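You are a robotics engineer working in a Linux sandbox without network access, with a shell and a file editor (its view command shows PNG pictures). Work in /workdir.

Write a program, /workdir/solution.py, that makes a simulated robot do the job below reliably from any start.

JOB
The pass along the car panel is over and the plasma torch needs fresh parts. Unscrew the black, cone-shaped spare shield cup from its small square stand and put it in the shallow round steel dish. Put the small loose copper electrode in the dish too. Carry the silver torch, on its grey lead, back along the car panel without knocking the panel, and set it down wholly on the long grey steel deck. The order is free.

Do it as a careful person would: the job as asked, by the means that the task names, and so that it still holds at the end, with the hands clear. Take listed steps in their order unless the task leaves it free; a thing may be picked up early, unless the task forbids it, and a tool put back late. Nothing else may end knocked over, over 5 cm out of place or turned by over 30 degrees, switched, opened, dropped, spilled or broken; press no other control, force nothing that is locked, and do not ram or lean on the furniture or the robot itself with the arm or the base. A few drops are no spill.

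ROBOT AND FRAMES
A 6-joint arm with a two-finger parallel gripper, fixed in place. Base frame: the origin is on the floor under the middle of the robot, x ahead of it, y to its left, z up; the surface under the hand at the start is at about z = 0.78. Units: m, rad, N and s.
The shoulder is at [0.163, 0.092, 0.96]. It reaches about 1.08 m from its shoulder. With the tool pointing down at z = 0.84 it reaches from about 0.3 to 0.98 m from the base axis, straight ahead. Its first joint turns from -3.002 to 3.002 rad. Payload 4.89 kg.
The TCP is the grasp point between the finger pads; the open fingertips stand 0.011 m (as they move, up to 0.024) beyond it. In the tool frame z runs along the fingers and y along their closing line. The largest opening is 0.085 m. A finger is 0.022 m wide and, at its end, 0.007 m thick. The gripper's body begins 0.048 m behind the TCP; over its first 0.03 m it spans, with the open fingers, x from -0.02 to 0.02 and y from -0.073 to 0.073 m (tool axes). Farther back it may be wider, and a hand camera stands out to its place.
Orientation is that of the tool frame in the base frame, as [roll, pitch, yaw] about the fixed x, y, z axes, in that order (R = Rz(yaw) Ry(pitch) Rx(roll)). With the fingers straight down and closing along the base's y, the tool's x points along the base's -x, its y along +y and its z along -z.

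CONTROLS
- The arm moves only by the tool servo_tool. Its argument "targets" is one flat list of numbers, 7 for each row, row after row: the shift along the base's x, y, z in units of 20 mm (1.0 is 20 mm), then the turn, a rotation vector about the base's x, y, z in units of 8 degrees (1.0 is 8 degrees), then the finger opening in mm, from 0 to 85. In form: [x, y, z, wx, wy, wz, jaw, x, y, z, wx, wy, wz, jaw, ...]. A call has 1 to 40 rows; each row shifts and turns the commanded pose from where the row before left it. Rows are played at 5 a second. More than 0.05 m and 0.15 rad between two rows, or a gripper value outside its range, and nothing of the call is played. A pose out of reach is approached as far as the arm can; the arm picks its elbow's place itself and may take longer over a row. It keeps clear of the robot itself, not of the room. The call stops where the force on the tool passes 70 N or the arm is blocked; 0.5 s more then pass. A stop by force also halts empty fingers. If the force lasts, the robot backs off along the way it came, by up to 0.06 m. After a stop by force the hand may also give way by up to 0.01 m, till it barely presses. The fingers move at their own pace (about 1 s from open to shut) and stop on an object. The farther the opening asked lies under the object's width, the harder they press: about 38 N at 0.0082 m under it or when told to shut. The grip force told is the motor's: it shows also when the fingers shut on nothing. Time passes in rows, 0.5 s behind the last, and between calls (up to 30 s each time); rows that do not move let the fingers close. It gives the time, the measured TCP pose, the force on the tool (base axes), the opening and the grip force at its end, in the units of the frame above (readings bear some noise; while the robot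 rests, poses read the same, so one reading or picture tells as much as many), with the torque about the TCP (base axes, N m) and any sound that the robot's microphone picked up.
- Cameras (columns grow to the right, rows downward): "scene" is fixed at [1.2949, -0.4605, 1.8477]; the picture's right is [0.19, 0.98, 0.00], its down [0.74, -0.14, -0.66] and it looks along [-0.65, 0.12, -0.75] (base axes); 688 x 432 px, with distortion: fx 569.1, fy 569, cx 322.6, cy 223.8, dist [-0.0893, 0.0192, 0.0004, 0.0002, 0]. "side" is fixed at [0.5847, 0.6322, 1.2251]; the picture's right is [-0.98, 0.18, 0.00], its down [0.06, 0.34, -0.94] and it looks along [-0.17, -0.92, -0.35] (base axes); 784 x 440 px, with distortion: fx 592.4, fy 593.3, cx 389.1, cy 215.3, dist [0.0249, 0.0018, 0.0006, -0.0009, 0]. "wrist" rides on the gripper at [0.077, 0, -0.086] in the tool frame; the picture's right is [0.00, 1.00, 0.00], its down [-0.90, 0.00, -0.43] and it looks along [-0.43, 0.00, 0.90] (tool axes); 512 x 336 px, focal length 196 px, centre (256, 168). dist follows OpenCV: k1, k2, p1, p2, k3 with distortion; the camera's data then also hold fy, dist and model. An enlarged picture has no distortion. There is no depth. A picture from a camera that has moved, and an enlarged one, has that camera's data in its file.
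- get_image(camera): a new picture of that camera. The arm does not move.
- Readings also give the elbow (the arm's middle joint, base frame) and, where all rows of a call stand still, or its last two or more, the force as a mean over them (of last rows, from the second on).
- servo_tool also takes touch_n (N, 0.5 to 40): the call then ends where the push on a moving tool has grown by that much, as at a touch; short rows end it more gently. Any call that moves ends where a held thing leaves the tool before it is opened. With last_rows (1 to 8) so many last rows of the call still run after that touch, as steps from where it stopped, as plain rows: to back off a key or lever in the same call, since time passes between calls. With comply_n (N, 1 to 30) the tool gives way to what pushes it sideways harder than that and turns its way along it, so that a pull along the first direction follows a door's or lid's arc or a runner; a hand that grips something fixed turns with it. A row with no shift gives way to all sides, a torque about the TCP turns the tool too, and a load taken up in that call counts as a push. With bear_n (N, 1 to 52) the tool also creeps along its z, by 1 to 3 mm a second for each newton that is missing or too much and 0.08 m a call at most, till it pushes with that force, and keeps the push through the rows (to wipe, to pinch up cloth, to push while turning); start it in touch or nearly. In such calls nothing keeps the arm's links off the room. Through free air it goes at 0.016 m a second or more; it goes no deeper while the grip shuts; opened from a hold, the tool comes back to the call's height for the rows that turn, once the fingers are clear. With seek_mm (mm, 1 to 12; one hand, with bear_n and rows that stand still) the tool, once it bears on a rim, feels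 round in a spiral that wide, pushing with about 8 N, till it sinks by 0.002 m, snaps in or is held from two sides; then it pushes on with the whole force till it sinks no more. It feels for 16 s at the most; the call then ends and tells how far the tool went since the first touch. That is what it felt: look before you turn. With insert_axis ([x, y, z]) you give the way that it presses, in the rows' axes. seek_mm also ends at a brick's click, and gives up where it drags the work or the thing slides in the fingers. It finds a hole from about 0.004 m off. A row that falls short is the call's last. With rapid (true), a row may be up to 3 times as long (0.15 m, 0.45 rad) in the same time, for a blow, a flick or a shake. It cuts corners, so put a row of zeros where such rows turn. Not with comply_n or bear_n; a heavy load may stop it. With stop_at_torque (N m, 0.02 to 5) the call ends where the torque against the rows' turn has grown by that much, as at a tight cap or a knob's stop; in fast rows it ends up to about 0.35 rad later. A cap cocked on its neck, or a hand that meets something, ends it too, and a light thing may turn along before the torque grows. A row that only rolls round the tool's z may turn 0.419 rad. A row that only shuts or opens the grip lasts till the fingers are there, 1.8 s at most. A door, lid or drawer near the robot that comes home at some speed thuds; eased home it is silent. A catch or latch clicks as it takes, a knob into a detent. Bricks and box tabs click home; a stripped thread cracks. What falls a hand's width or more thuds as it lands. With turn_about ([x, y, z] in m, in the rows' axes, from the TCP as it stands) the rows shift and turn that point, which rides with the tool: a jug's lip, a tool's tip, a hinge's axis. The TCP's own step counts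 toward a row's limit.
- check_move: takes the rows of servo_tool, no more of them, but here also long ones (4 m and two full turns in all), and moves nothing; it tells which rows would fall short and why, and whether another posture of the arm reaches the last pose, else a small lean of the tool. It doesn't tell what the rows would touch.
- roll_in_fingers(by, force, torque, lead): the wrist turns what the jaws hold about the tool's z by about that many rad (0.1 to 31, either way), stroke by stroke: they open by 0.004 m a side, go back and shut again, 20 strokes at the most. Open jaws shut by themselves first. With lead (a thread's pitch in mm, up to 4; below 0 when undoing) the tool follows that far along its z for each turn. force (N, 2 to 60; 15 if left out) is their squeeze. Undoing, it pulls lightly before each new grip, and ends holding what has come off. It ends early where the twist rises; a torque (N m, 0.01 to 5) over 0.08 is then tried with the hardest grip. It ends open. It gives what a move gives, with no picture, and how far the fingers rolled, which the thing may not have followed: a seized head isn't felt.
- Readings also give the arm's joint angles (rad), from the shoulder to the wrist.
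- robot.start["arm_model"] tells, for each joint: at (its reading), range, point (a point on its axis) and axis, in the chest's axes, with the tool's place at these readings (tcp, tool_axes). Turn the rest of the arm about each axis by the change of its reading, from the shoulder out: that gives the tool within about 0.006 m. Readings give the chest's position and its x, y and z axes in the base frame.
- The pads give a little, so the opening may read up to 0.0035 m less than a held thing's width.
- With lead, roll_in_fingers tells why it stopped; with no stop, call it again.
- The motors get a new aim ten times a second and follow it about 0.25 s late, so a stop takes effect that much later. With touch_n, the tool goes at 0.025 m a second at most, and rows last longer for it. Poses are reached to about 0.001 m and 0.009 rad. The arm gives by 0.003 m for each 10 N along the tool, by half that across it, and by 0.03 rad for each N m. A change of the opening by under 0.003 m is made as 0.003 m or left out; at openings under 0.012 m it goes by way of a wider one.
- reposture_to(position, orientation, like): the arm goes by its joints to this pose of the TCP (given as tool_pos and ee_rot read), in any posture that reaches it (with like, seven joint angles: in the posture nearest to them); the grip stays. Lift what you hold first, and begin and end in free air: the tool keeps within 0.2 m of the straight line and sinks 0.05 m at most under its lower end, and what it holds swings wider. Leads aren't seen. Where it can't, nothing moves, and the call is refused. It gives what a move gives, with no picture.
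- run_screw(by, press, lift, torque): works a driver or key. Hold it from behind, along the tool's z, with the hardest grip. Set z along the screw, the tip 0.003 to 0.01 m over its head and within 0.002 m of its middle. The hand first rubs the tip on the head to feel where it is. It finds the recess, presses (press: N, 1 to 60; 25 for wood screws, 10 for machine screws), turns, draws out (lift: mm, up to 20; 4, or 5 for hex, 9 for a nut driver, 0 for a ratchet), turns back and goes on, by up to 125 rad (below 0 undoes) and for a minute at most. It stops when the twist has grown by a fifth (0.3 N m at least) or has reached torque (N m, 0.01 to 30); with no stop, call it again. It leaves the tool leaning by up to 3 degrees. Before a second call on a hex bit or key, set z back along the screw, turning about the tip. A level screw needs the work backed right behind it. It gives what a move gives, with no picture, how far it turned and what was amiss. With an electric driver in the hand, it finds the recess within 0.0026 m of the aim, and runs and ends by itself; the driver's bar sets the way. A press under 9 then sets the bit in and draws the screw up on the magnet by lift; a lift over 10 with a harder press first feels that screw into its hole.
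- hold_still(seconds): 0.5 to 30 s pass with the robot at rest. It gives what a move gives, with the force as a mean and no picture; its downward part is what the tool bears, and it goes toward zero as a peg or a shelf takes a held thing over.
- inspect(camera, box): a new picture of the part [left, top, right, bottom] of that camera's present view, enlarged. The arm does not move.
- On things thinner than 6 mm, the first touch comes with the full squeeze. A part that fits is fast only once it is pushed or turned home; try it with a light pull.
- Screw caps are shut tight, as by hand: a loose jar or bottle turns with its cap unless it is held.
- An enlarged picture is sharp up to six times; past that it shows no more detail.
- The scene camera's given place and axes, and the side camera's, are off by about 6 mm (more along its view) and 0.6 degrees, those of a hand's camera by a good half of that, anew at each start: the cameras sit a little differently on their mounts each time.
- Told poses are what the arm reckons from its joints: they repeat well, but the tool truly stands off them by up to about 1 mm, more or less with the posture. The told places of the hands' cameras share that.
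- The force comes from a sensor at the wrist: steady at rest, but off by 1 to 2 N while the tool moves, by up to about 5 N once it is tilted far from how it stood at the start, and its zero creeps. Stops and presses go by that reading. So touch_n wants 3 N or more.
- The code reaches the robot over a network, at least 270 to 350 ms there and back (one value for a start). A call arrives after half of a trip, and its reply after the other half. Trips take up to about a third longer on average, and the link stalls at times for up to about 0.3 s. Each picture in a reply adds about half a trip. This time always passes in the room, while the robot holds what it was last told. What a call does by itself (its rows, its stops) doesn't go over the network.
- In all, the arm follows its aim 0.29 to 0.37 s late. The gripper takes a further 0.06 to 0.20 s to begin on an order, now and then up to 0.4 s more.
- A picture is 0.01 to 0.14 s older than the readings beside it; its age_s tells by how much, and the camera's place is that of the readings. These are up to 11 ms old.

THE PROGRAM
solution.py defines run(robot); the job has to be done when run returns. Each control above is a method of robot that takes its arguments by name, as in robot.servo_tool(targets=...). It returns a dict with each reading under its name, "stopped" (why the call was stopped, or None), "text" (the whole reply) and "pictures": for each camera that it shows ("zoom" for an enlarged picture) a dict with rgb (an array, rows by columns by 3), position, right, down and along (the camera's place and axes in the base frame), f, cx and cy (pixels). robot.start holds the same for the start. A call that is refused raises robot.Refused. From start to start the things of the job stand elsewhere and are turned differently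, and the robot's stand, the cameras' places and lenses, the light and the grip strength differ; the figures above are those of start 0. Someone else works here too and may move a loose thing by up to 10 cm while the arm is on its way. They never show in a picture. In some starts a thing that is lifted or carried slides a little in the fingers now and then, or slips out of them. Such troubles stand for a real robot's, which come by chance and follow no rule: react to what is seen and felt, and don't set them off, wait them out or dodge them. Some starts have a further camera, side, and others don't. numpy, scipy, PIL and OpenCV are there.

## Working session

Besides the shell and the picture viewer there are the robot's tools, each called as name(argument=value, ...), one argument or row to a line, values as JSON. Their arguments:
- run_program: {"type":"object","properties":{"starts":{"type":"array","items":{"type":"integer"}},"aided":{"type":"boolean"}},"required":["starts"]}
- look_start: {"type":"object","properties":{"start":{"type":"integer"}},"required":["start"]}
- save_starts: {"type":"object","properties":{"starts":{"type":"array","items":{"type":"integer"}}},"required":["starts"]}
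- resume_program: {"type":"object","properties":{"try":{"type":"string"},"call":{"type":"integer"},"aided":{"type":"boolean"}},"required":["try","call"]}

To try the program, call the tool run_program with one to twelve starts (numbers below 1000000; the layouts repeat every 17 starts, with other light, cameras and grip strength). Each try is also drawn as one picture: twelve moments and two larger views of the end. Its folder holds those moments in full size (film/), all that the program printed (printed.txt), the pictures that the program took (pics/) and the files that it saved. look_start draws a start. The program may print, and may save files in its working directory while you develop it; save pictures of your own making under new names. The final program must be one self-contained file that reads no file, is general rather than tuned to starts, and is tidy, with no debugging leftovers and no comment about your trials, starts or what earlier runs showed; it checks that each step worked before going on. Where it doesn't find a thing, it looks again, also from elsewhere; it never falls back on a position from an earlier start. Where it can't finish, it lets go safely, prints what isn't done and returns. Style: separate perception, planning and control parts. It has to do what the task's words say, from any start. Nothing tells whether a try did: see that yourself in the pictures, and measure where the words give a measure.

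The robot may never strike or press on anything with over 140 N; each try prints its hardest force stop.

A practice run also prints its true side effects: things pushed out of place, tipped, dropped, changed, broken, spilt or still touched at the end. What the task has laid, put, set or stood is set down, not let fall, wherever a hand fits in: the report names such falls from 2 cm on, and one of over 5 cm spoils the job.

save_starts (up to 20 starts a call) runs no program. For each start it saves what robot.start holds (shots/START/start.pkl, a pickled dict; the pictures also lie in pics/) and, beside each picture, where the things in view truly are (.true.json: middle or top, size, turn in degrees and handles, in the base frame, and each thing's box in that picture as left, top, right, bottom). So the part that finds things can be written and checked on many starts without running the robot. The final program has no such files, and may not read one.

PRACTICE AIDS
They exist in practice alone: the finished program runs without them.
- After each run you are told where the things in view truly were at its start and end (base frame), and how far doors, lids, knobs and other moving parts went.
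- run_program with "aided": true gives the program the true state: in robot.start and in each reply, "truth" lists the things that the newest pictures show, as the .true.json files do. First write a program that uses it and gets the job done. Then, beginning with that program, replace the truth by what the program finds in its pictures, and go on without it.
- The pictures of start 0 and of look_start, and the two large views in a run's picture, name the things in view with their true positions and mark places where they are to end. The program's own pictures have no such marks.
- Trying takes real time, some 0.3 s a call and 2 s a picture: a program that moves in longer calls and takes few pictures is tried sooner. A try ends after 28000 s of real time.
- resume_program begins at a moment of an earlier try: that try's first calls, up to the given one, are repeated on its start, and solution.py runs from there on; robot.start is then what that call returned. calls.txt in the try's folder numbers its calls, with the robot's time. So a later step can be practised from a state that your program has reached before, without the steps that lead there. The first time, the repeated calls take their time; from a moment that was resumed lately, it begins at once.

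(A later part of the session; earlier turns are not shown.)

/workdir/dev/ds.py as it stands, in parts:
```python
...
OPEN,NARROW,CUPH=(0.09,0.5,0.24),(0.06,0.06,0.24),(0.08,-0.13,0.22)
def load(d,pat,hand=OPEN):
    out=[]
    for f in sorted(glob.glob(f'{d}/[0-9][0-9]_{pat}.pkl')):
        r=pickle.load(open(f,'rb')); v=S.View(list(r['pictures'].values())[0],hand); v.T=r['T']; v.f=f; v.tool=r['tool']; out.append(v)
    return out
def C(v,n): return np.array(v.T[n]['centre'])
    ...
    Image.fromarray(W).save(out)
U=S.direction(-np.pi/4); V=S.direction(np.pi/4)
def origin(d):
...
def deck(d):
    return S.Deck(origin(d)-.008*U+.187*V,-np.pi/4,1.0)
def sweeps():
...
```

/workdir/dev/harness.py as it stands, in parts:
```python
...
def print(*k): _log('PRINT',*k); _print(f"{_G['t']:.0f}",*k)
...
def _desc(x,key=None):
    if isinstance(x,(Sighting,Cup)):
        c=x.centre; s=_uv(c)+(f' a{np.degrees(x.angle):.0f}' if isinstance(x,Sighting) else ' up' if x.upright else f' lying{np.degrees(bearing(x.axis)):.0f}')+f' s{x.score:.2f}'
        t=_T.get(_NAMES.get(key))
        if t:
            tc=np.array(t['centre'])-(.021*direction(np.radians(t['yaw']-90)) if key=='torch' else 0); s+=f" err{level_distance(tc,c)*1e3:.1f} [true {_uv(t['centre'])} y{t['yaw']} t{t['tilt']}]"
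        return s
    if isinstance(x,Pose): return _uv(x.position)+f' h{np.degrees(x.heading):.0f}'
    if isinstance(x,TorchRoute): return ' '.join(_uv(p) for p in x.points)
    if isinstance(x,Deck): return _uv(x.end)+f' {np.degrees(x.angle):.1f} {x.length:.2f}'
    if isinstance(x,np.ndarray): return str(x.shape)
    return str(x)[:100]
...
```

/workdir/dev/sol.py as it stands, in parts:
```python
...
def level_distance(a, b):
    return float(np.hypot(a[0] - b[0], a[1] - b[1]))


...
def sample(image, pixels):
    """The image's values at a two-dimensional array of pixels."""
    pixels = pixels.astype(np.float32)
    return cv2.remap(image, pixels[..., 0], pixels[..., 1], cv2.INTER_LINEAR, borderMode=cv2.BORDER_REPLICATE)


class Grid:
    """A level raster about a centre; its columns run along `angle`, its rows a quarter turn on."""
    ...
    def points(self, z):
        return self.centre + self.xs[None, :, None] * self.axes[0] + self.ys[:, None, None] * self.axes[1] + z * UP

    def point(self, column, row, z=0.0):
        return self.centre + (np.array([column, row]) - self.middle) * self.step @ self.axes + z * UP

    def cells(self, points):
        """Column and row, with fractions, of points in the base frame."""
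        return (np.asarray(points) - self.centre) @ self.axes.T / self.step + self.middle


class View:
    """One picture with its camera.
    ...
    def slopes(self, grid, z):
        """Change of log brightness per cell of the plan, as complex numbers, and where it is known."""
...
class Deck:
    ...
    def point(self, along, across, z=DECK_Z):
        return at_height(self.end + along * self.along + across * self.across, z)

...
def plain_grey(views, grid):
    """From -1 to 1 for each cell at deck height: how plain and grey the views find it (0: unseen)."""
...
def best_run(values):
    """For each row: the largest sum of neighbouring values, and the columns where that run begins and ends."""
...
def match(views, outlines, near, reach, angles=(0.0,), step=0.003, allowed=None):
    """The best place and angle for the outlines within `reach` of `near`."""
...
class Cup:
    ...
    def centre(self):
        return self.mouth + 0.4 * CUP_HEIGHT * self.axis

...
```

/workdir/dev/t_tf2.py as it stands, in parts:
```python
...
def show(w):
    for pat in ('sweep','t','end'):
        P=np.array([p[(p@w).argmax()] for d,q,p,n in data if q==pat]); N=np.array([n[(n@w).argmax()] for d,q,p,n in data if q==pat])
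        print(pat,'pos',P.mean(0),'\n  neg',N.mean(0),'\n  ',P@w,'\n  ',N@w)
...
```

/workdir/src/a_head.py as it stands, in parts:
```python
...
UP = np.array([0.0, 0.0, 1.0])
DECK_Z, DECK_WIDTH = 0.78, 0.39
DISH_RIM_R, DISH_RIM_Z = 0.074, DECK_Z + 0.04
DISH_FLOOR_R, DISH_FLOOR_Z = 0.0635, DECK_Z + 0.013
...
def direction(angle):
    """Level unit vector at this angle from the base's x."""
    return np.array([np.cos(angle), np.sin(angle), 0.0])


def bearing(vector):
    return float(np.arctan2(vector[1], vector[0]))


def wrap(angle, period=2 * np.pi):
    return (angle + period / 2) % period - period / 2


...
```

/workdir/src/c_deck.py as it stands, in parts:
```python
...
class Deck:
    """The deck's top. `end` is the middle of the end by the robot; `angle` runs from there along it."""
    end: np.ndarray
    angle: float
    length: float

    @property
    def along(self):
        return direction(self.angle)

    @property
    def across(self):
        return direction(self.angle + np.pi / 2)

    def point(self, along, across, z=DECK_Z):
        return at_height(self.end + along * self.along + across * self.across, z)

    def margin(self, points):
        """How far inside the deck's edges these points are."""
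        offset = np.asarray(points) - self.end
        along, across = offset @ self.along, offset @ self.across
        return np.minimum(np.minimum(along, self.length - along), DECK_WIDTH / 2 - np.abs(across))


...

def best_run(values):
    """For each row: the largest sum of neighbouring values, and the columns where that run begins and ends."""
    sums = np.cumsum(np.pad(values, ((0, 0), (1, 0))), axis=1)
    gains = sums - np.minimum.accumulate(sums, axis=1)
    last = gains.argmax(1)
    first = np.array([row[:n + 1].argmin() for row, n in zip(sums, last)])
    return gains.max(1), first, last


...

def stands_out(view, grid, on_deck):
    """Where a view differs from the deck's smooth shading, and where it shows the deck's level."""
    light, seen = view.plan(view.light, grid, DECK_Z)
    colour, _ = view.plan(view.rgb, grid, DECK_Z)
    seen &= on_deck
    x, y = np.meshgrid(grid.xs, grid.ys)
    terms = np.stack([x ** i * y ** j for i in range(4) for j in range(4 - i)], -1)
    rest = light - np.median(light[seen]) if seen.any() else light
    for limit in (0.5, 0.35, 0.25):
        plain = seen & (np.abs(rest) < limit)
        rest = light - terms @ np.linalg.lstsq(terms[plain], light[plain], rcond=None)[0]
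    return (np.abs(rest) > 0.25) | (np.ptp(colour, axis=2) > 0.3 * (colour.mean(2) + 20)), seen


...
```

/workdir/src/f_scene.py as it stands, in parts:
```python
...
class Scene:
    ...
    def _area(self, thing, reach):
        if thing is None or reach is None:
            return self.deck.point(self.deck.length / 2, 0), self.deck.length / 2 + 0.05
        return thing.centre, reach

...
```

```bash
cd /workdir/dev && cat > t_deck3.py <<'EOF'
from ds import *
def cands(views,o):
    grid=S.Grid([0.55,0.0],0.9,0.006)
    plain=S.plain_grey(views,grid)
    e,c=0,0
    for v in views:
        s,k=v.slopes(grid,S.DECK_Z); e=e+s**2/(np.abs(s)**2+0.04**2); c=c+k
    e=e/np.maximum(c,1); seen=(c>0).astype(np.float32)
    half=int(round(S.DECK_WIDTH/2/grid.step)); res=[]
    for angle in np.radians(np.arange(0,180,1.5)):
        t=S.Grid(grid.centre,0.9,grid.step,angle); cells=grid.cells(t.points(0.)).astype(np.float32)
        rm=lambda m: cv2.remap(m.astype(np.float32),cells[...,0],cells[...,1],cv2.INTER_LINEAR)
        inside=cv2.blur(rm(plain),(1,2*half-5))
        ed=cv2.blur(rm(-(e*np.exp(-2j*angle)).real),(15,3))
        L,R=np.roll(ed,half,0),np.roll(ed,-half,0)
        val=np.minimum(L,R)*2+0.5*inside-0.25
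        g,f,l=S.best_run(val)
        for row in np.argsort(-g)[:40:4]:
            a,b=t.point(f[row],row),t.point(l[row],row); m=(a+b)/2-o
            ok=abs(m@V-.187)<.05 and abs(np.degrees(angle)-135)<8
            sl=slice(f[row],l[row]+1)
            res.append((g[row]*grid.step,ok,np.degrees(angle),sorted([(a-o)@U,(b-o)@U]),m@V,L[row,sl].mean(),R[row,sl].mean(),inside[row,sl].mean()))
    return res
for d,vs,o in sweeps():
    t=time.time(); r=sorted(cands(vs,o),key=lambda x:-x[0])
    T=[x for x in r if x[1]][0]; F=[x for x in r if not x[1]][0]
    print(d[-12:],f'true {T[0]:.3f} a{T[2]:.0f} u{T[3][0]:.2f}..{T[3][1]:.2f} v{T[4]:.3f} L{T[5]:.2f} R{T[6]:.2f} in{T[7]:.2f} | false {F[0]:.3f} a{F[2]:.0f} v{F[4]:.2f} L{F[5]:.2f} R{F[6]:.2f} in{F[7]:.2f}  {time.time()-t:.1f}s')
EOF
python3 t_deck3.py
```

```text
/011_start10 true 0.504 a135 u0.14..0.84 v0.197 L0.44 R0.38 in0.52 | false 0.144 a144 v0.19 L0.16 R0.22 in0.80  1.3s
/011_start11 true 0.429 a135 u0.24..0.73 v0.186 L0.40 R0.64 in0.66 | false 0.147 a126 v0.18 L0.22 R0.47 in0.77  1.1s
s/011_start3 true 0.315 a135 u0.38..0.81 v0.194 L0.31 R0.65 in0.73 | false 0.134 a144 v0.20 L0.21 R0.46 in0.84  1.1s
s/011_start4 true 0.464 a135 u0.22..0.81 v0.197 L0.39 R0.55 in0.63 | false 0.128 a144 v0.20 L0.18 R0.26 in0.85  1.0s
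s/011_start5 true 0.497 a135 u0.01..0.77 v0.182 L0.40 R0.71 in0.27 | false 0.134 a144 v0.18 L0.21 R0.47 in0.75  1.1s
s/011_start6 true 0.471 a135 u0.04..0.78 v0.194 L0.43 R0.45 in0.29 | false 0.133 a144 v0.19 L0.22 R0.38 in0.84  1.1s
s/011_start9 true 0.365 a135 u0.02..0.79 v0.186 L0.38 R0.46 in0.33 | false 0.153 a126 v0.18 L0.19 R0.54 in0.70  1.1s
/012_start12 true 0.542 a135 u0.02..0.78 v0.188 L0.42 R0.65 in0.31 | false 0.139 a144 v0.20 L0.21 R0.25 in0.74  1.1s
/012_start13 true 0.542 a135 u0.10..0.83 v0.191 L0.44 R0.61 in0.33 | false 0.140 a144 v0.19 L0.16 R0.24 in0.78  0.9s
/012_start14 true 0.420 a135 u0.30..0.78 v0.186 L0.36 R0.69 in0.80 | false 0.181 a126 v0.18 L0.19 R0.42 in0.80  0.9s
/012_start15 true 0.354 a135 u0.02..0.74 v0.192 L0.33 R0.49 in0.32 | false 0.160 a144 v0.19 L0.20 R0.32 in0.80  1.1s
/012_start16 true 0.470 a135 u0.02..0.77 v0.182 L0.36 R0.66 in0.36 | false 0.138 a126 v0.17 L0.14 R0.42 in0.80  1.1s
/012_start17 true 0.592 a135 u0.10..0.83 v0.191 L0.40 R0.68 in0.57 | false 0.136 a144 v0.19 L0.15 R0.28 in0.78  0.9s
/012_start18 true 0.431 a135 u0.05..0.84 v0.194 L0.36 R0.38 in0.43 | false 0.112 a126 v0.18 L0.15 R0.43 in0.80  0.9s
/012_start19 true 0.400 a135 u0.09..0.83 v0.197 L0.37 R0.43 in0.32 | false 0.135 a144 v0.20 L0.23 R0.20 in0.84  1.0s
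/012_start20 true 0.314 a135 u0.38..0.81 v0.200 L0.31 R0.54 in0.74 | false 0.130 a144 v0.20 L0.19 R0.38 in0.85  1.1s
/012_start21 true 0.428 a135 u0.22..0.81 v0.197 L0.40 R0.40 in0.61 | false 0.121 a144 v0.20 L0.19 R0.24 in0.84  1.1s
/012_start25 true 0.518 a135 u0.09..0.82 v0.185 L0.42 R0.67 in0.31 | false 0.140 a144 v0.19 L0.21 R0.27 in0.84  1.1s
s/012_start7 true 0.466 a135 u0.28..0.83 v0.191 L0.44 R0.44 in0.70 | false 0.148 a144 v0.19 L0.15 R0.24 in0.87  0.9s
s/013_start0 true 0.671 a135 u0.10..0.84 v0.191 L0.44 R0.60 in0.57 | false 0.163 a126 v0.17 L0.17 R0.51 in0.68  1.1s
/013_start20 true 0.233 a135 u0.38..0.82 v0.200 L0.29 R0.31 in0.82 | false 0.144 a170 v0.18 L0.15 R0.14 in0.68  1.1s
s/013_start5 true 0.491 a135 u0.02..0.79 v0.182 L0.44 R0.54 in0.33 | false 0.165 a126 v0.18 L0.18 R0.53 in0.64  0.9s
s/013_start9 true 0.320 a134 u0.02..0.81 v0.185 L0.34 R0.48 in0.36 | false 0.158 a148 v0.21 L0.21 R0.16 in0.81  1.0s
s/014_start0 true 0.677 a135 u0.10..0.85 v0.191 L0.45 R0.59 in0.55 | false 0.164 a126 v0.17 L0.17 R0.50 in0.67  1.2s
/014_start16 true 0.436 a135 u0.22..0.79 v0.182 L0.44 R0.50 in0.62 | false 0.171 a126 v0.17 L0.18 R0.50 in0.82  1.1s
/014_start18 true 0.297 a134 u0.33..0.83 v0.189 L0.25 R0.43 in0.79 | false 0.128 a126 v0.19 L0.19 R0.36 in0.83  1.1s
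/014_start19 true 0.440 a135 u0.07..0.84 v0.191 L0.34 R0.62 in0.34 | false 0.147 a144 v0.19 L0.20 R0.29 in0.76  0.9s
/014_start20 true 0.231 a135 u0.38..0.83 v0.200 L0.29 R0.30 in0.82 | false 0.148 a170 v0.18 L0.15 R0.14 in0.69  1.1s
/014_start22 true 0.459 a135 u0.02..0.74 v0.188 L0.46 R0.46 in0.35 | false 0.171 a126 v0.18 L0.21 R0.52 in0.67  1.1s
/014_start23 true 0.502 a135 u0.04..0.79 v0.182 L0.44 R0.61 in0.33 | false 0.171 a126 v0.17 L0.18 R0.54 in0.77  0.9s
/014_start24 true 0.483 a135 u0.30..0.85 v0.197 L0.37 R0.45 in0.78 | false 0.124 a126 v0.18 L0.15 R0.46 in0.84  0.9s
/014_start26 true 0.348 a135 u0.01..0.81 v0.186 L0.36 R0.44 in0.40 | false 0.181 a178 v-0.50 L0.16 R0.22 in0.79  1.0s
s/014_start5 true 0.505 a135 u0.02..0.78 v0.182 L0.44 R0.57 in0.33 | false 0.168 a126 v0.18 L0.19 R0.54 in0.64  1.0s
s/014_start7 true 0.459 a135 u0.30..0.84 v0.185 L0.35 R0.68 in0.77 | false 0.137 a126 v0.19 L0.16 R0.35 in0.86  1.0s
s/014_start9 true 0.315 a134 u0.02..0.82 v0.185 L0.34 R0.48 in0.36 | false 0.164 a123 v0.20 L0.15 R0.17 in0.76  0.9s
```

```bash
cd /workdir/dev && cat > t_deck3.py <<'EOF'
from ds import *
def cands(views,o):
    grid=S.Grid([0.55,0.0],0.9,0.006)
    plain=S.plain_grey(views,grid)
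    e,c=0,0
    for v in views:
        s,k=v.slopes(grid,S.DECK_Z); e=e+s**2/(np.abs(s)**2+0.025**2); c=c+k
    e=e/np.maximum(c,1)
    half=int(round(S.DECK_WIDTH/2/grid.step)); res=[]
    for angle in np.radians(np.arange(0,180,1.0)):
        t=S.Grid(grid.centre,0.9,grid.step,angle); cells=grid.cells(t.points(0.)).astype(np.float32)
        rm=lambda m: cv2.remap(m.astype(np.float32),cells[...,0],cells[...,1],cv2.INTER_LINEAR)
        n=115
        inside=cv2.blur(rm(plain),(n,2*half-5))
        al=(-(e*np.exp(-2j*angle)).real)
        al=np.clip((al/np.maximum(np.abs(e),1e-6)-0.7)/0.3,0,1)*np.abs(e)
        ed=cv2.blur(rm(al),(n,1))
        ed=cv2.dilate(ed-cv2.blur(ed,(1,15)),np.ones((3,1)))
        L,R=np.roll(ed,half,0),np.roll(ed,-half,0)
        val=np.minimum(L,R)+0.2*inside
        for _ in range(3):
            row,col=np.unravel_index(val.argmax(),val.shape)
            m=t.point(col,row)-o
            ok=abs(m@V-.187)<.05 and abs(np.degrees(angle)-135)<8
            res.append((val.max(),ok,np.degrees(angle),m@U,m@V,L[row,col],R[row,col],inside[row,col]))
            val[max(0,row-10):row+10]=-1
    return res
for d,vs,o in sweeps():
    t=time.time(); r=sorted(cands(vs,o),key=lambda x:-x[0])
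    T=[x for x in r if x[1]][0]; F=[x for x in r if not x[1]][0]
    t=time.time()-t
    ds=S.match(vs,S.DISH_OUTLINES,[0.6,0.0],0.6); err=S.level_distance(ds.centre,C(vs[-1],D)) if D in vs[-1].T else -1
    d2=S.match(vs,S.DISH_OUTLINES,[0.6,0.0],0.6,allowed=lambda p:np.linalg.norm(p[...,:2]-ds.centre[:2],axis=-1)>0.06)
    print(d[-12:],f'true {T[0]:.2f} a{T[2]:.0f} u{T[3]:.2f} v{T[4]:.3f} L{T[5]:.2f} R{T[6]:.2f} in{T[7]:.2f} | false {F[0]:.2f} a{F[2]:.0f} v{F[4]:.2f} L{F[5]:.2f} R{F[6]:.2f} in{F[7]:.2f} {t:.1f}s dish {ds.score:.2f} {err*1e3:.0f} {d2.score:.2f}')
EOF
python3 t_deck3.py
```

```text
/011_start10 true 0.55 a135 u0.48 v0.197 L0.45 R0.47 in0.52 | false 0.16 a143 v0.21 L0.05 R0.06 in0.55 1.6s dish 0.65 4 0.36
/011_start11 true 0.38 a134 u0.36 v0.187 L0.29 R0.49 in0.45 | false 0.18 a143 v0.20 L0.10 R0.10 in0.39 1.1s dish 0.64 2 0.37
s/011_start3 true 0.37 a136 u0.37 v0.193 L0.29 R0.50 in0.42 | false 0.15 a143 v0.20 L0.06 R0.08 in0.45 1.3s dish 0.67 6 0.37
s/011_start4 true 0.45 a135 u0.44 v0.197 L0.35 R0.53 in0.52 | false 0.16 a143 v0.23 L0.12 R0.16 in0.19 1.2s dish 0.72 5 0.37
s/011_start5 true 0.46 a135 u0.36 v0.182 L0.40 R0.47 in0.28 | false 0.13 a177 v0.20 L0.15 R0.10 in0.14 1.2s dish 0.66 6 0.34
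s/011_start6 true 0.46 a135 u0.35 v0.188 L0.40 R0.49 in0.27 | false 0.14 a97 v0.46 L0.15 R0.15 in-0.04 1.3s dish 0.68 2 0.37
s/011_start9 true 0.40 a134 u0.36 v0.188 L0.34 R0.36 in0.30 | false 0.15 a126 v0.16 L0.07 R0.09 in0.40 1.3s dish 0.58 2 0.37
/012_start12 true 0.47 a135 u0.37 v0.188 L0.40 R0.45 in0.32 | false 0.15 a177 v0.20 L0.12 R0.11 in0.20 1.2s dish 0.63 5 0.35
/012_start13 true 0.52 a135 u0.44 v0.191 L0.45 R0.48 in0.35 | false 0.15 a126 v0.15 L0.16 R0.14 in0.07 1.0s dish 0.76 3 0.37
/012_start14 true 0.34 a134 u0.63 v0.189 L0.23 R0.32 in0.59 | false 0.19 a143 v0.19 L0.08 R0.09 in0.54 1.4s dish 0.70 4 0.38
/012_start15 true 0.43 a135 u0.37 v0.192 L0.36 R0.45 in0.33 | false 0.15 a143 v0.22 L0.06 R0.07 in0.45 1.3s dish 0.58 2 0.39
/012_start16 true 0.41 a135 u0.40 v0.182 L0.34 R0.53 in0.38 | false 0.15 a143 v0.20 L0.05 R0.06 in0.47 1.4s dish 0.72 6 0.36
/012_start17 true 0.58 a135 u0.47 v0.197 L0.46 R0.50 in0.61 | false 0.15 a143 v0.23 L0.06 R0.06 in0.46 1.3s dish 0.56 3 0.36
/012_start18 true 0.42 a135 u0.38 v0.188 L0.33 R0.50 in0.45 | false 0.14 a85 v0.43 L0.14 R0.14 in0.02 1.3s dish 0.75 5 0.37
/012_start19 true 0.39 a135 u0.45 v0.191 L0.32 R0.39 in0.34 | false 0.15 a2 v0.81 L0.20 R0.20 in-0.24 1.4s dish 0.59 5 0.36
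/012_start20 true 0.35 a135 u0.37 v0.200 L0.26 R0.47 in0.43 | false 0.15 a143 v0.21 L0.05 R0.10 in0.47 1.4s dish 0.71 9 0.36
/012_start21 true 0.47 a136 u0.57 v0.193 L0.37 R0.46 in0.52 | false 0.15 a126 v0.16 L0.12 R0.12 in0.17 1.2s dish 0.73 4 0.38
/012_start25 true 0.49 a135 u0.43 v0.185 L0.43 R0.46 in0.34 | false 0.14 a143 v0.22 L0.06 R0.08 in0.39 1.3s dish 0.69 6 0.39
s/012_start7 true 0.45 a135 u0.63 v0.191 L0.34 R0.39 in0.55 | false 0.16 a143 v0.15 L0.07 R0.08 in0.47 1.2s dish 0.66 4 0.37
s/013_start0 true 0.55 a135 u0.47 v0.191 L0.43 R0.50 in0.61 | false 0.18 a5 v0.50 L0.20 R0.27 in-0.09 1.3s dish 0.40 2 0.39
/013_start20 true 0.34 a136 u0.41 v0.199 L0.24 R0.44 in0.48 | false 0.19 a5 v0.79 L0.20 R0.21 in-0.07 1.3s dish 0.53 9 0.37
s/013_start5 true 0.40 a135 u0.48 v0.182 L0.36 R0.33 in0.35 | false 0.16 a1 v0.77 L0.18 R0.18 in-0.07 1.3s dish 0.66 6 0.38
s/013_start9 true 0.36 a134 u0.38 v0.188 L0.30 R0.31 in0.31 | false 0.17 a4 v0.76 L0.18 R0.18 in-0.06 1.2s dish 0.60 2 0.34
s/014_start0 true 0.56 a135 u0.47 v0.191 L0.43 R0.50 in0.61 | false 0.20 a4 v0.84 L0.21 R0.21 in-0.06 1.3s dish 0.40 2 0.39
/014_start16 true 0.43 a134 u0.38 v0.183 L0.35 R0.39 in0.41 | false 0.16 a5 v0.77 L0.18 R0.19 in-0.08 1.5s dish 0.68 6 0.39
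/014_start18 true 0.40 a135 u0.41 v0.188 L0.30 R0.40 in0.50 | false 0.20 a5 v0.78 L0.22 R0.23 in-0.07 1.4s dish 0.62 5 0.37
/014_start19 true 0.39 a135 u0.46 v0.191 L0.32 R0.43 in0.35 | false 0.16 a1 v0.83 L0.18 R0.19 in-0.06 1.3s dish 0.63 2 0.38
/014_start20 true 0.34 a136 u0.41 v0.199 L0.24 R0.44 in0.48 | false 0.19 a143 v0.21 L0.08 R0.08 in0.55 1.3s dish 0.54 9 0.38
/014_start22 true 0.45 a135 u0.41 v0.182 L0.38 R0.38 in0.34 | false 0.15 a143 v0.22 L0.09 R0.09 in0.31 1.4s dish 0.68 7 0.37
/014_start23 true 0.45 a135 u0.42 v0.176 L0.40 R0.38 in0.34 | false 0.16 a143 v0.22 L0.09 R0.22 in0.32 1.6s dish 0.70 12 0.39
/014_start24 true 0.44 a135 u0.63 v0.197 L0.32 R0.42 in0.61 | false 0.18 a4 v0.84 L0.21 R0.20 in-0.07 1.3s dish 0.65 6 0.36
/014_start26 true 0.41 a135 u0.37 v0.186 L0.34 R0.47 in0.36 | false 0.18 a2 v-0.49 L0.19 R0.06 in0.64 1.4s dish 0.72 4 0.36
s/014_start5 true 0.42 a135 u0.42 v0.182 L0.40 R0.36 in0.32 | false 0.17 a1 v0.77 L0.18 R0.19 in-0.08 1.5s dish 0.66 6 0.38
s/014_start7 true 0.46 a134 u0.50 v0.190 L0.35 R0.37 in0.55 | false 0.17 a2 v0.83 L0.20 R0.19 in-0.07 1.5s dish 0.66 4 0.38
s/014_start9 true 0.37 a134 u0.38 v0.188 L0.31 R0.31 in0.31 | false 0.18 a143 v0.21 L0.07 R0.07 in0.53 1.3s dish 0.60 2 0.34
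```

```bash
cd /workdir && python3 - <<'EOF'
def sub(f,a,b):
    s=open(f).read(); assert s.count(a)==1,(f,a,s.count(a))
    open(f,'w').write(s.replace(a,b))
def between(f,a,b,new):
    s=open(f).read(); i=s.index(a); j=s.index(b,i) if b else len(s)
    open(f,'w').write(s[:i]+new+s[j:])
f='src/c_deck.py'
sub('src/a_head.py','DECK_Z, DECK_WIDTH = 0.78, 0.39\n','DECK_Z, DECK_WIDTH, DECK_LENGTH = 0.78, 0.39, 0.9  # the length is that of the part in use\n')
sub(f,'    angle: float\n    length: float\n','    angle: float\n')
between(f,'def best_run','def stands_out','''def level_edges(views, grid):
    """Edges at deck height as complex numbers up to 1: positive across the grid's x, negative along it."""
    slopes, seen = zip(*(view.slopes(grid, DECK_Z) for view in views))
    return sum(slope ** 2 / (np.abs(slope) ** 2 + 0.025 ** 2) for slope in slopes) / np.maximum(sum(seen), 1)


def find_deck(views):
    """The plain grey strip between two long straight edges that are the deck's width apart, or None."""
    grid = Grid([0.55, 0.0], 0.9, 0.006)
    plain, edges = plain_grey(views, grid), level_edges(views, grid)
    half, length = round(DECK_WIDTH / 2 / grid.step), round(0.7 / grid.step)
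    best, deck = 0.26, None
    for angle in np.radians(np.arange(180)):
        turned = Grid(grid.centre, 0.9, grid.step, angle)
        cells = grid.cells(turned.points(0.0))
        inside = cv2.blur(sample(plain, cells), (length, 2 * half - 5))
        parallel = np.maximum(-(edges * np.exp(-2j * angle)).real - 0.7 * np.abs(edges), 0) / 0.3
        lines = cv2.blur(sample(parallel.astype(np.float32), cells), (length, 1))
        lines = cv2.dilate(lines - cv2.blur(lines, (1, 15)), np.ones((3, 1)))
        scores = (inside > 0.1) * (np.minimum(np.roll(lines, half, 0), np.roll(lines, -half, 0)) + 0.2 * inside)
        if scores.max() > best:
            middle = turned.point(*np.unravel_index(scores.argmax(), scores.shape)[::-1])
            outward = bearing(middle) + wrap(angle - bearing(middle), np.pi)
            best, deck = scores.max(), Deck(middle - 0.5 * direction(outward), outward)
    return deck and fit_deck_edges(views, deck)


def fit_deck_edges(views, deck):
    """The deck, shifted and turned onto the long edges and the end that the views show."""
    fits = []
    for angle in deck.angle + np.radians(np.arange(-3, 3.1, 0.5)):
        grid = Grid(deck.point(0.3, 0), (0.6, DECK_WIDTH / 2 + 0.04), 0.003, angle)
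        edges, width = level_edges(views, grid).real, round(DECK_WIDTH / grid.step)
        rows = np.convolve(-edges[:, np.abs(grid.xs - 0.1) < 0.37].mean(1), [1, 2, 1], "same")
        pairs = rows[:-width] + rows[width:]
        row = int(pairs.argmax())
        column = int(edges[row + 3:row + width - 2, grid.xs < -0.05].mean(0).argmax())
        fits.append((pairs[row], Deck(grid.point(column, row + width / 2), angle)))
    return max(fits, key=lambda fit: fit[0])[1]


''')
for g in (f,'src/f_scene.py'):
    s=open(g).read().replace('self.deck.length','DECK_LENGTH').replace('deck.length','DECK_LENGTH').replace('self.length','DECK_LENGTH'); open(g,'w').write(s)
sub('dev/harness.py'," {np.degrees(x.angle):.1f} {x.length:.2f}'"," {np.degrees(x.angle):.1f}'")
sub('dev/ds.py','-np.pi/4,1.0)','-np.pi/4)')
EOF
cd dev; cat > t_deck4.py <<'EOF'
from ds import *
for d,vs,o in sweeps():
    t=time.time(); k=S.find_deck(vs)
    fs=sorted(glob.glob(d+'/0[67]_p.pkl')); k2=k
    if fs and 'start9' not in d and 'start26' not in d: k2=S.fit_deck_edges(vs+load(d,'p')[5:7],k) if 0 else S.fit_deck_edges(vs+[S.View(list(pickle.load(open(f,'rb'))['pictures'].values())[0],OPEN) for f in fs],k)
    print(d[-12:],*[f'u{(x.end-o)@U:.3f} v{(x.end-o)@V:.3f} a{np.degrees(x.angle):.1f} |' for x in (k,k2)],f'{time.time()-t:.1f}')
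EOF
python3 t_deck4.py
```

```text
/011_start10 u-0.005 v0.196 a-45.5 | u-0.005 v0.196 a-45.5 | 1.7
/011_start11 u-0.008 v0.185 a-45.0 | u-0.008 v0.185 a-45.0 | 1.6
s/011_start3 u-0.008 v0.187 a-44.5 | u-0.008 v0.187 a-44.5 | 1.6
s/011_start4 u-0.010 v0.188 a-44.5 | u-0.010 v0.188 a-44.5 | 1.6
s/011_start5 u-0.010 v0.187 a-45.5 | u-0.010 v0.187 a-45.5 | 1.5
s/011_start6 u-0.009 v0.190 a-45.0 | u-0.009 v0.190 a-45.0 | 1.4
s/011_start9 u-0.003 v0.193 a-46.5 | u-0.003 v0.193 a-46.5 | 1.3
/012_start12 u-0.011 v0.190 a-45.5 | u-0.011 v0.190 a-45.5 | 1.2
/012_start13 u-0.008 v0.188 a-45.0 | u-0.008 v0.188 a-45.0 | 1.3
/012_start14 u-0.011 v0.186 a-45.0 | u-0.011 v0.186 a-45.0 | 1.3
/012_start15 u-0.007 v0.178 a-43.5 | u-0.007 v0.178 a-43.5 | 1.3
/012_start16 u-0.008 v0.184 a-45.5 | u-0.008 v0.184 a-45.5 | 1.2
/012_start17 u-0.008 v0.191 a-45.0 | u-0.008 v0.191 a-45.0 | 1.3
/012_start18 u-0.005 v0.188 a-45.0 | u-0.005 v0.188 a-45.0 | 1.2
/012_start19 u-0.005 v0.191 a-45.0 | u-0.005 v0.191 a-45.0 | 1.3
/012_start20 u-0.011 v0.194 a-45.0 | u-0.011 v0.194 a-45.0 | 1.3
/012_start21 u-0.004 v0.187 a-45.0 | u-0.004 v0.187 a-45.0 | 1.3
/012_start25 u-0.005 v0.185 a-45.0 | u-0.005 v0.185 a-45.0 | 1.3
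s/012_start7 u-0.008 v0.190 a-45.5 | u-0.008 v0.190 a-45.5 | 1.5
s/013_start0 u-0.008 v0.190 a-45.5 | u-0.005 v0.193 a-45.5 | 2.4
/013_start20 u-0.012 v0.191 a-44.5 | u-0.015 v0.190 a-45.0 | 2.2
s/013_start5 u-0.011 v0.185 a-45.5 | u-0.008 v0.182 a-45.0 | 2.0
s/013_start9 u-0.003 v0.193 a-46.5 | u-0.003 v0.193 a-46.5 | 1.4
s/014_start0 u-0.008 v0.190 a-45.5 | u-0.005 v0.187 a-45.0 | 2.0
/014_start16 u-0.007 v0.182 a-45.5 | u-0.004 v0.183 a-45.0 | 2.3
/014_start18 u-0.005 v0.190 a-45.5 | u-0.005 v0.188 a-45.0 | 2.2
/014_start19 u-0.005 v0.193 a-45.5 | u-0.005 v0.193 a-45.0 | 2.3
/014_start20 u-0.012 v0.191 a-44.5 | u-0.015 v0.190 a-45.0 | 2.3
/014_start22 u-0.014 v0.185 a-45.0 | u-0.011 v0.182 a-45.0 | 2.1
/014_start23 u-0.013 v0.185 a-45.5 | u-0.010 v0.182 a-45.0 | 2.2
/014_start24 u-0.008 v0.191 a-45.0 | u-0.008 v0.194 a-45.0 | 2.1
/014_start26 u-0.008 v0.185 a-45.5 | u-0.008 v0.185 a-45.5 | 1.5
s/014_start5 u-0.011 v0.184 a-45.5 | u-0.007 v0.187 a-45.5 | 2.0
s/014_start7 u-0.008 v0.185 a-45.0 | u-0.008 v0.185 a-45.0 | 2.0
s/014_start9 u-0.003 v0.193 a-46.5 | u-0.003 v0.193 a-46.5 | 1.5
```

```bash
cd /workdir && grep -oh "'stopped[^']*'\|'ended[^']*'" runs/01[34]_*/log.txt | sed 's/[0-9]\+/N/g' | sort | uniq -c; grep -h "\['" runs/014_start0/log.txt | cut -c1-250 | head; grep -n "find_electrode" runs/014_start7/log.txt | awk '{print $2,$(NF-2)}' | uniq -f1 | head -5
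```

```text
     33 'stopped in row N: the force on the tool changed by as much as was ask'
      7 'stopped in row N: the force on the tool changed by as much as was aske'
     25 'stopped in row N: the force on the tool passed its limit at N N (the '
     41 'stopped in row N: the force on the tool passed its limit at N N (the'
      1 'stopped in row N: the held thing left the tool; the commanded pose is'
 100.6    . 4 {'touch_n': 4} (0.073,0.186,0.8196) h164 [-0.1, -1.2, 2.6] tz 0.03 gap 0.0125 37.8 ['stopped in row 4: the force on the tool changed by as much as was aske']
 211.9    . 19 {'touch_n': 4} (0.022,0.164,0.8232) h-35 [-0.7, -0.9, 1.5] tz 0.02 gap 0.0495 37.4 ['stopped in row 19: the force on the tool changed by as much as was ask']
 313.1    . 22 {'touch_n': 10} (0.444,0.164,0.9491) h43 [-2.5, -0.8, -10.1] tz -0.61 gap 0.0363 37.6 ['stopped in row 20: the force on the tool changed by as much as was ask']
 321.9    . 3  (0.443,0.164,0.9496) h41 [-1.43, -0.65, -1.25] tz 0.0 gap 0.071 0.2 ['out of reach, approached as far as the arm can: row 1 (row 1: the arm ']
40.1 y49.0
find_electrode find_electrode
find_electrode y49.0
find_electrode find_electrode
find_electrode y79.0
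```

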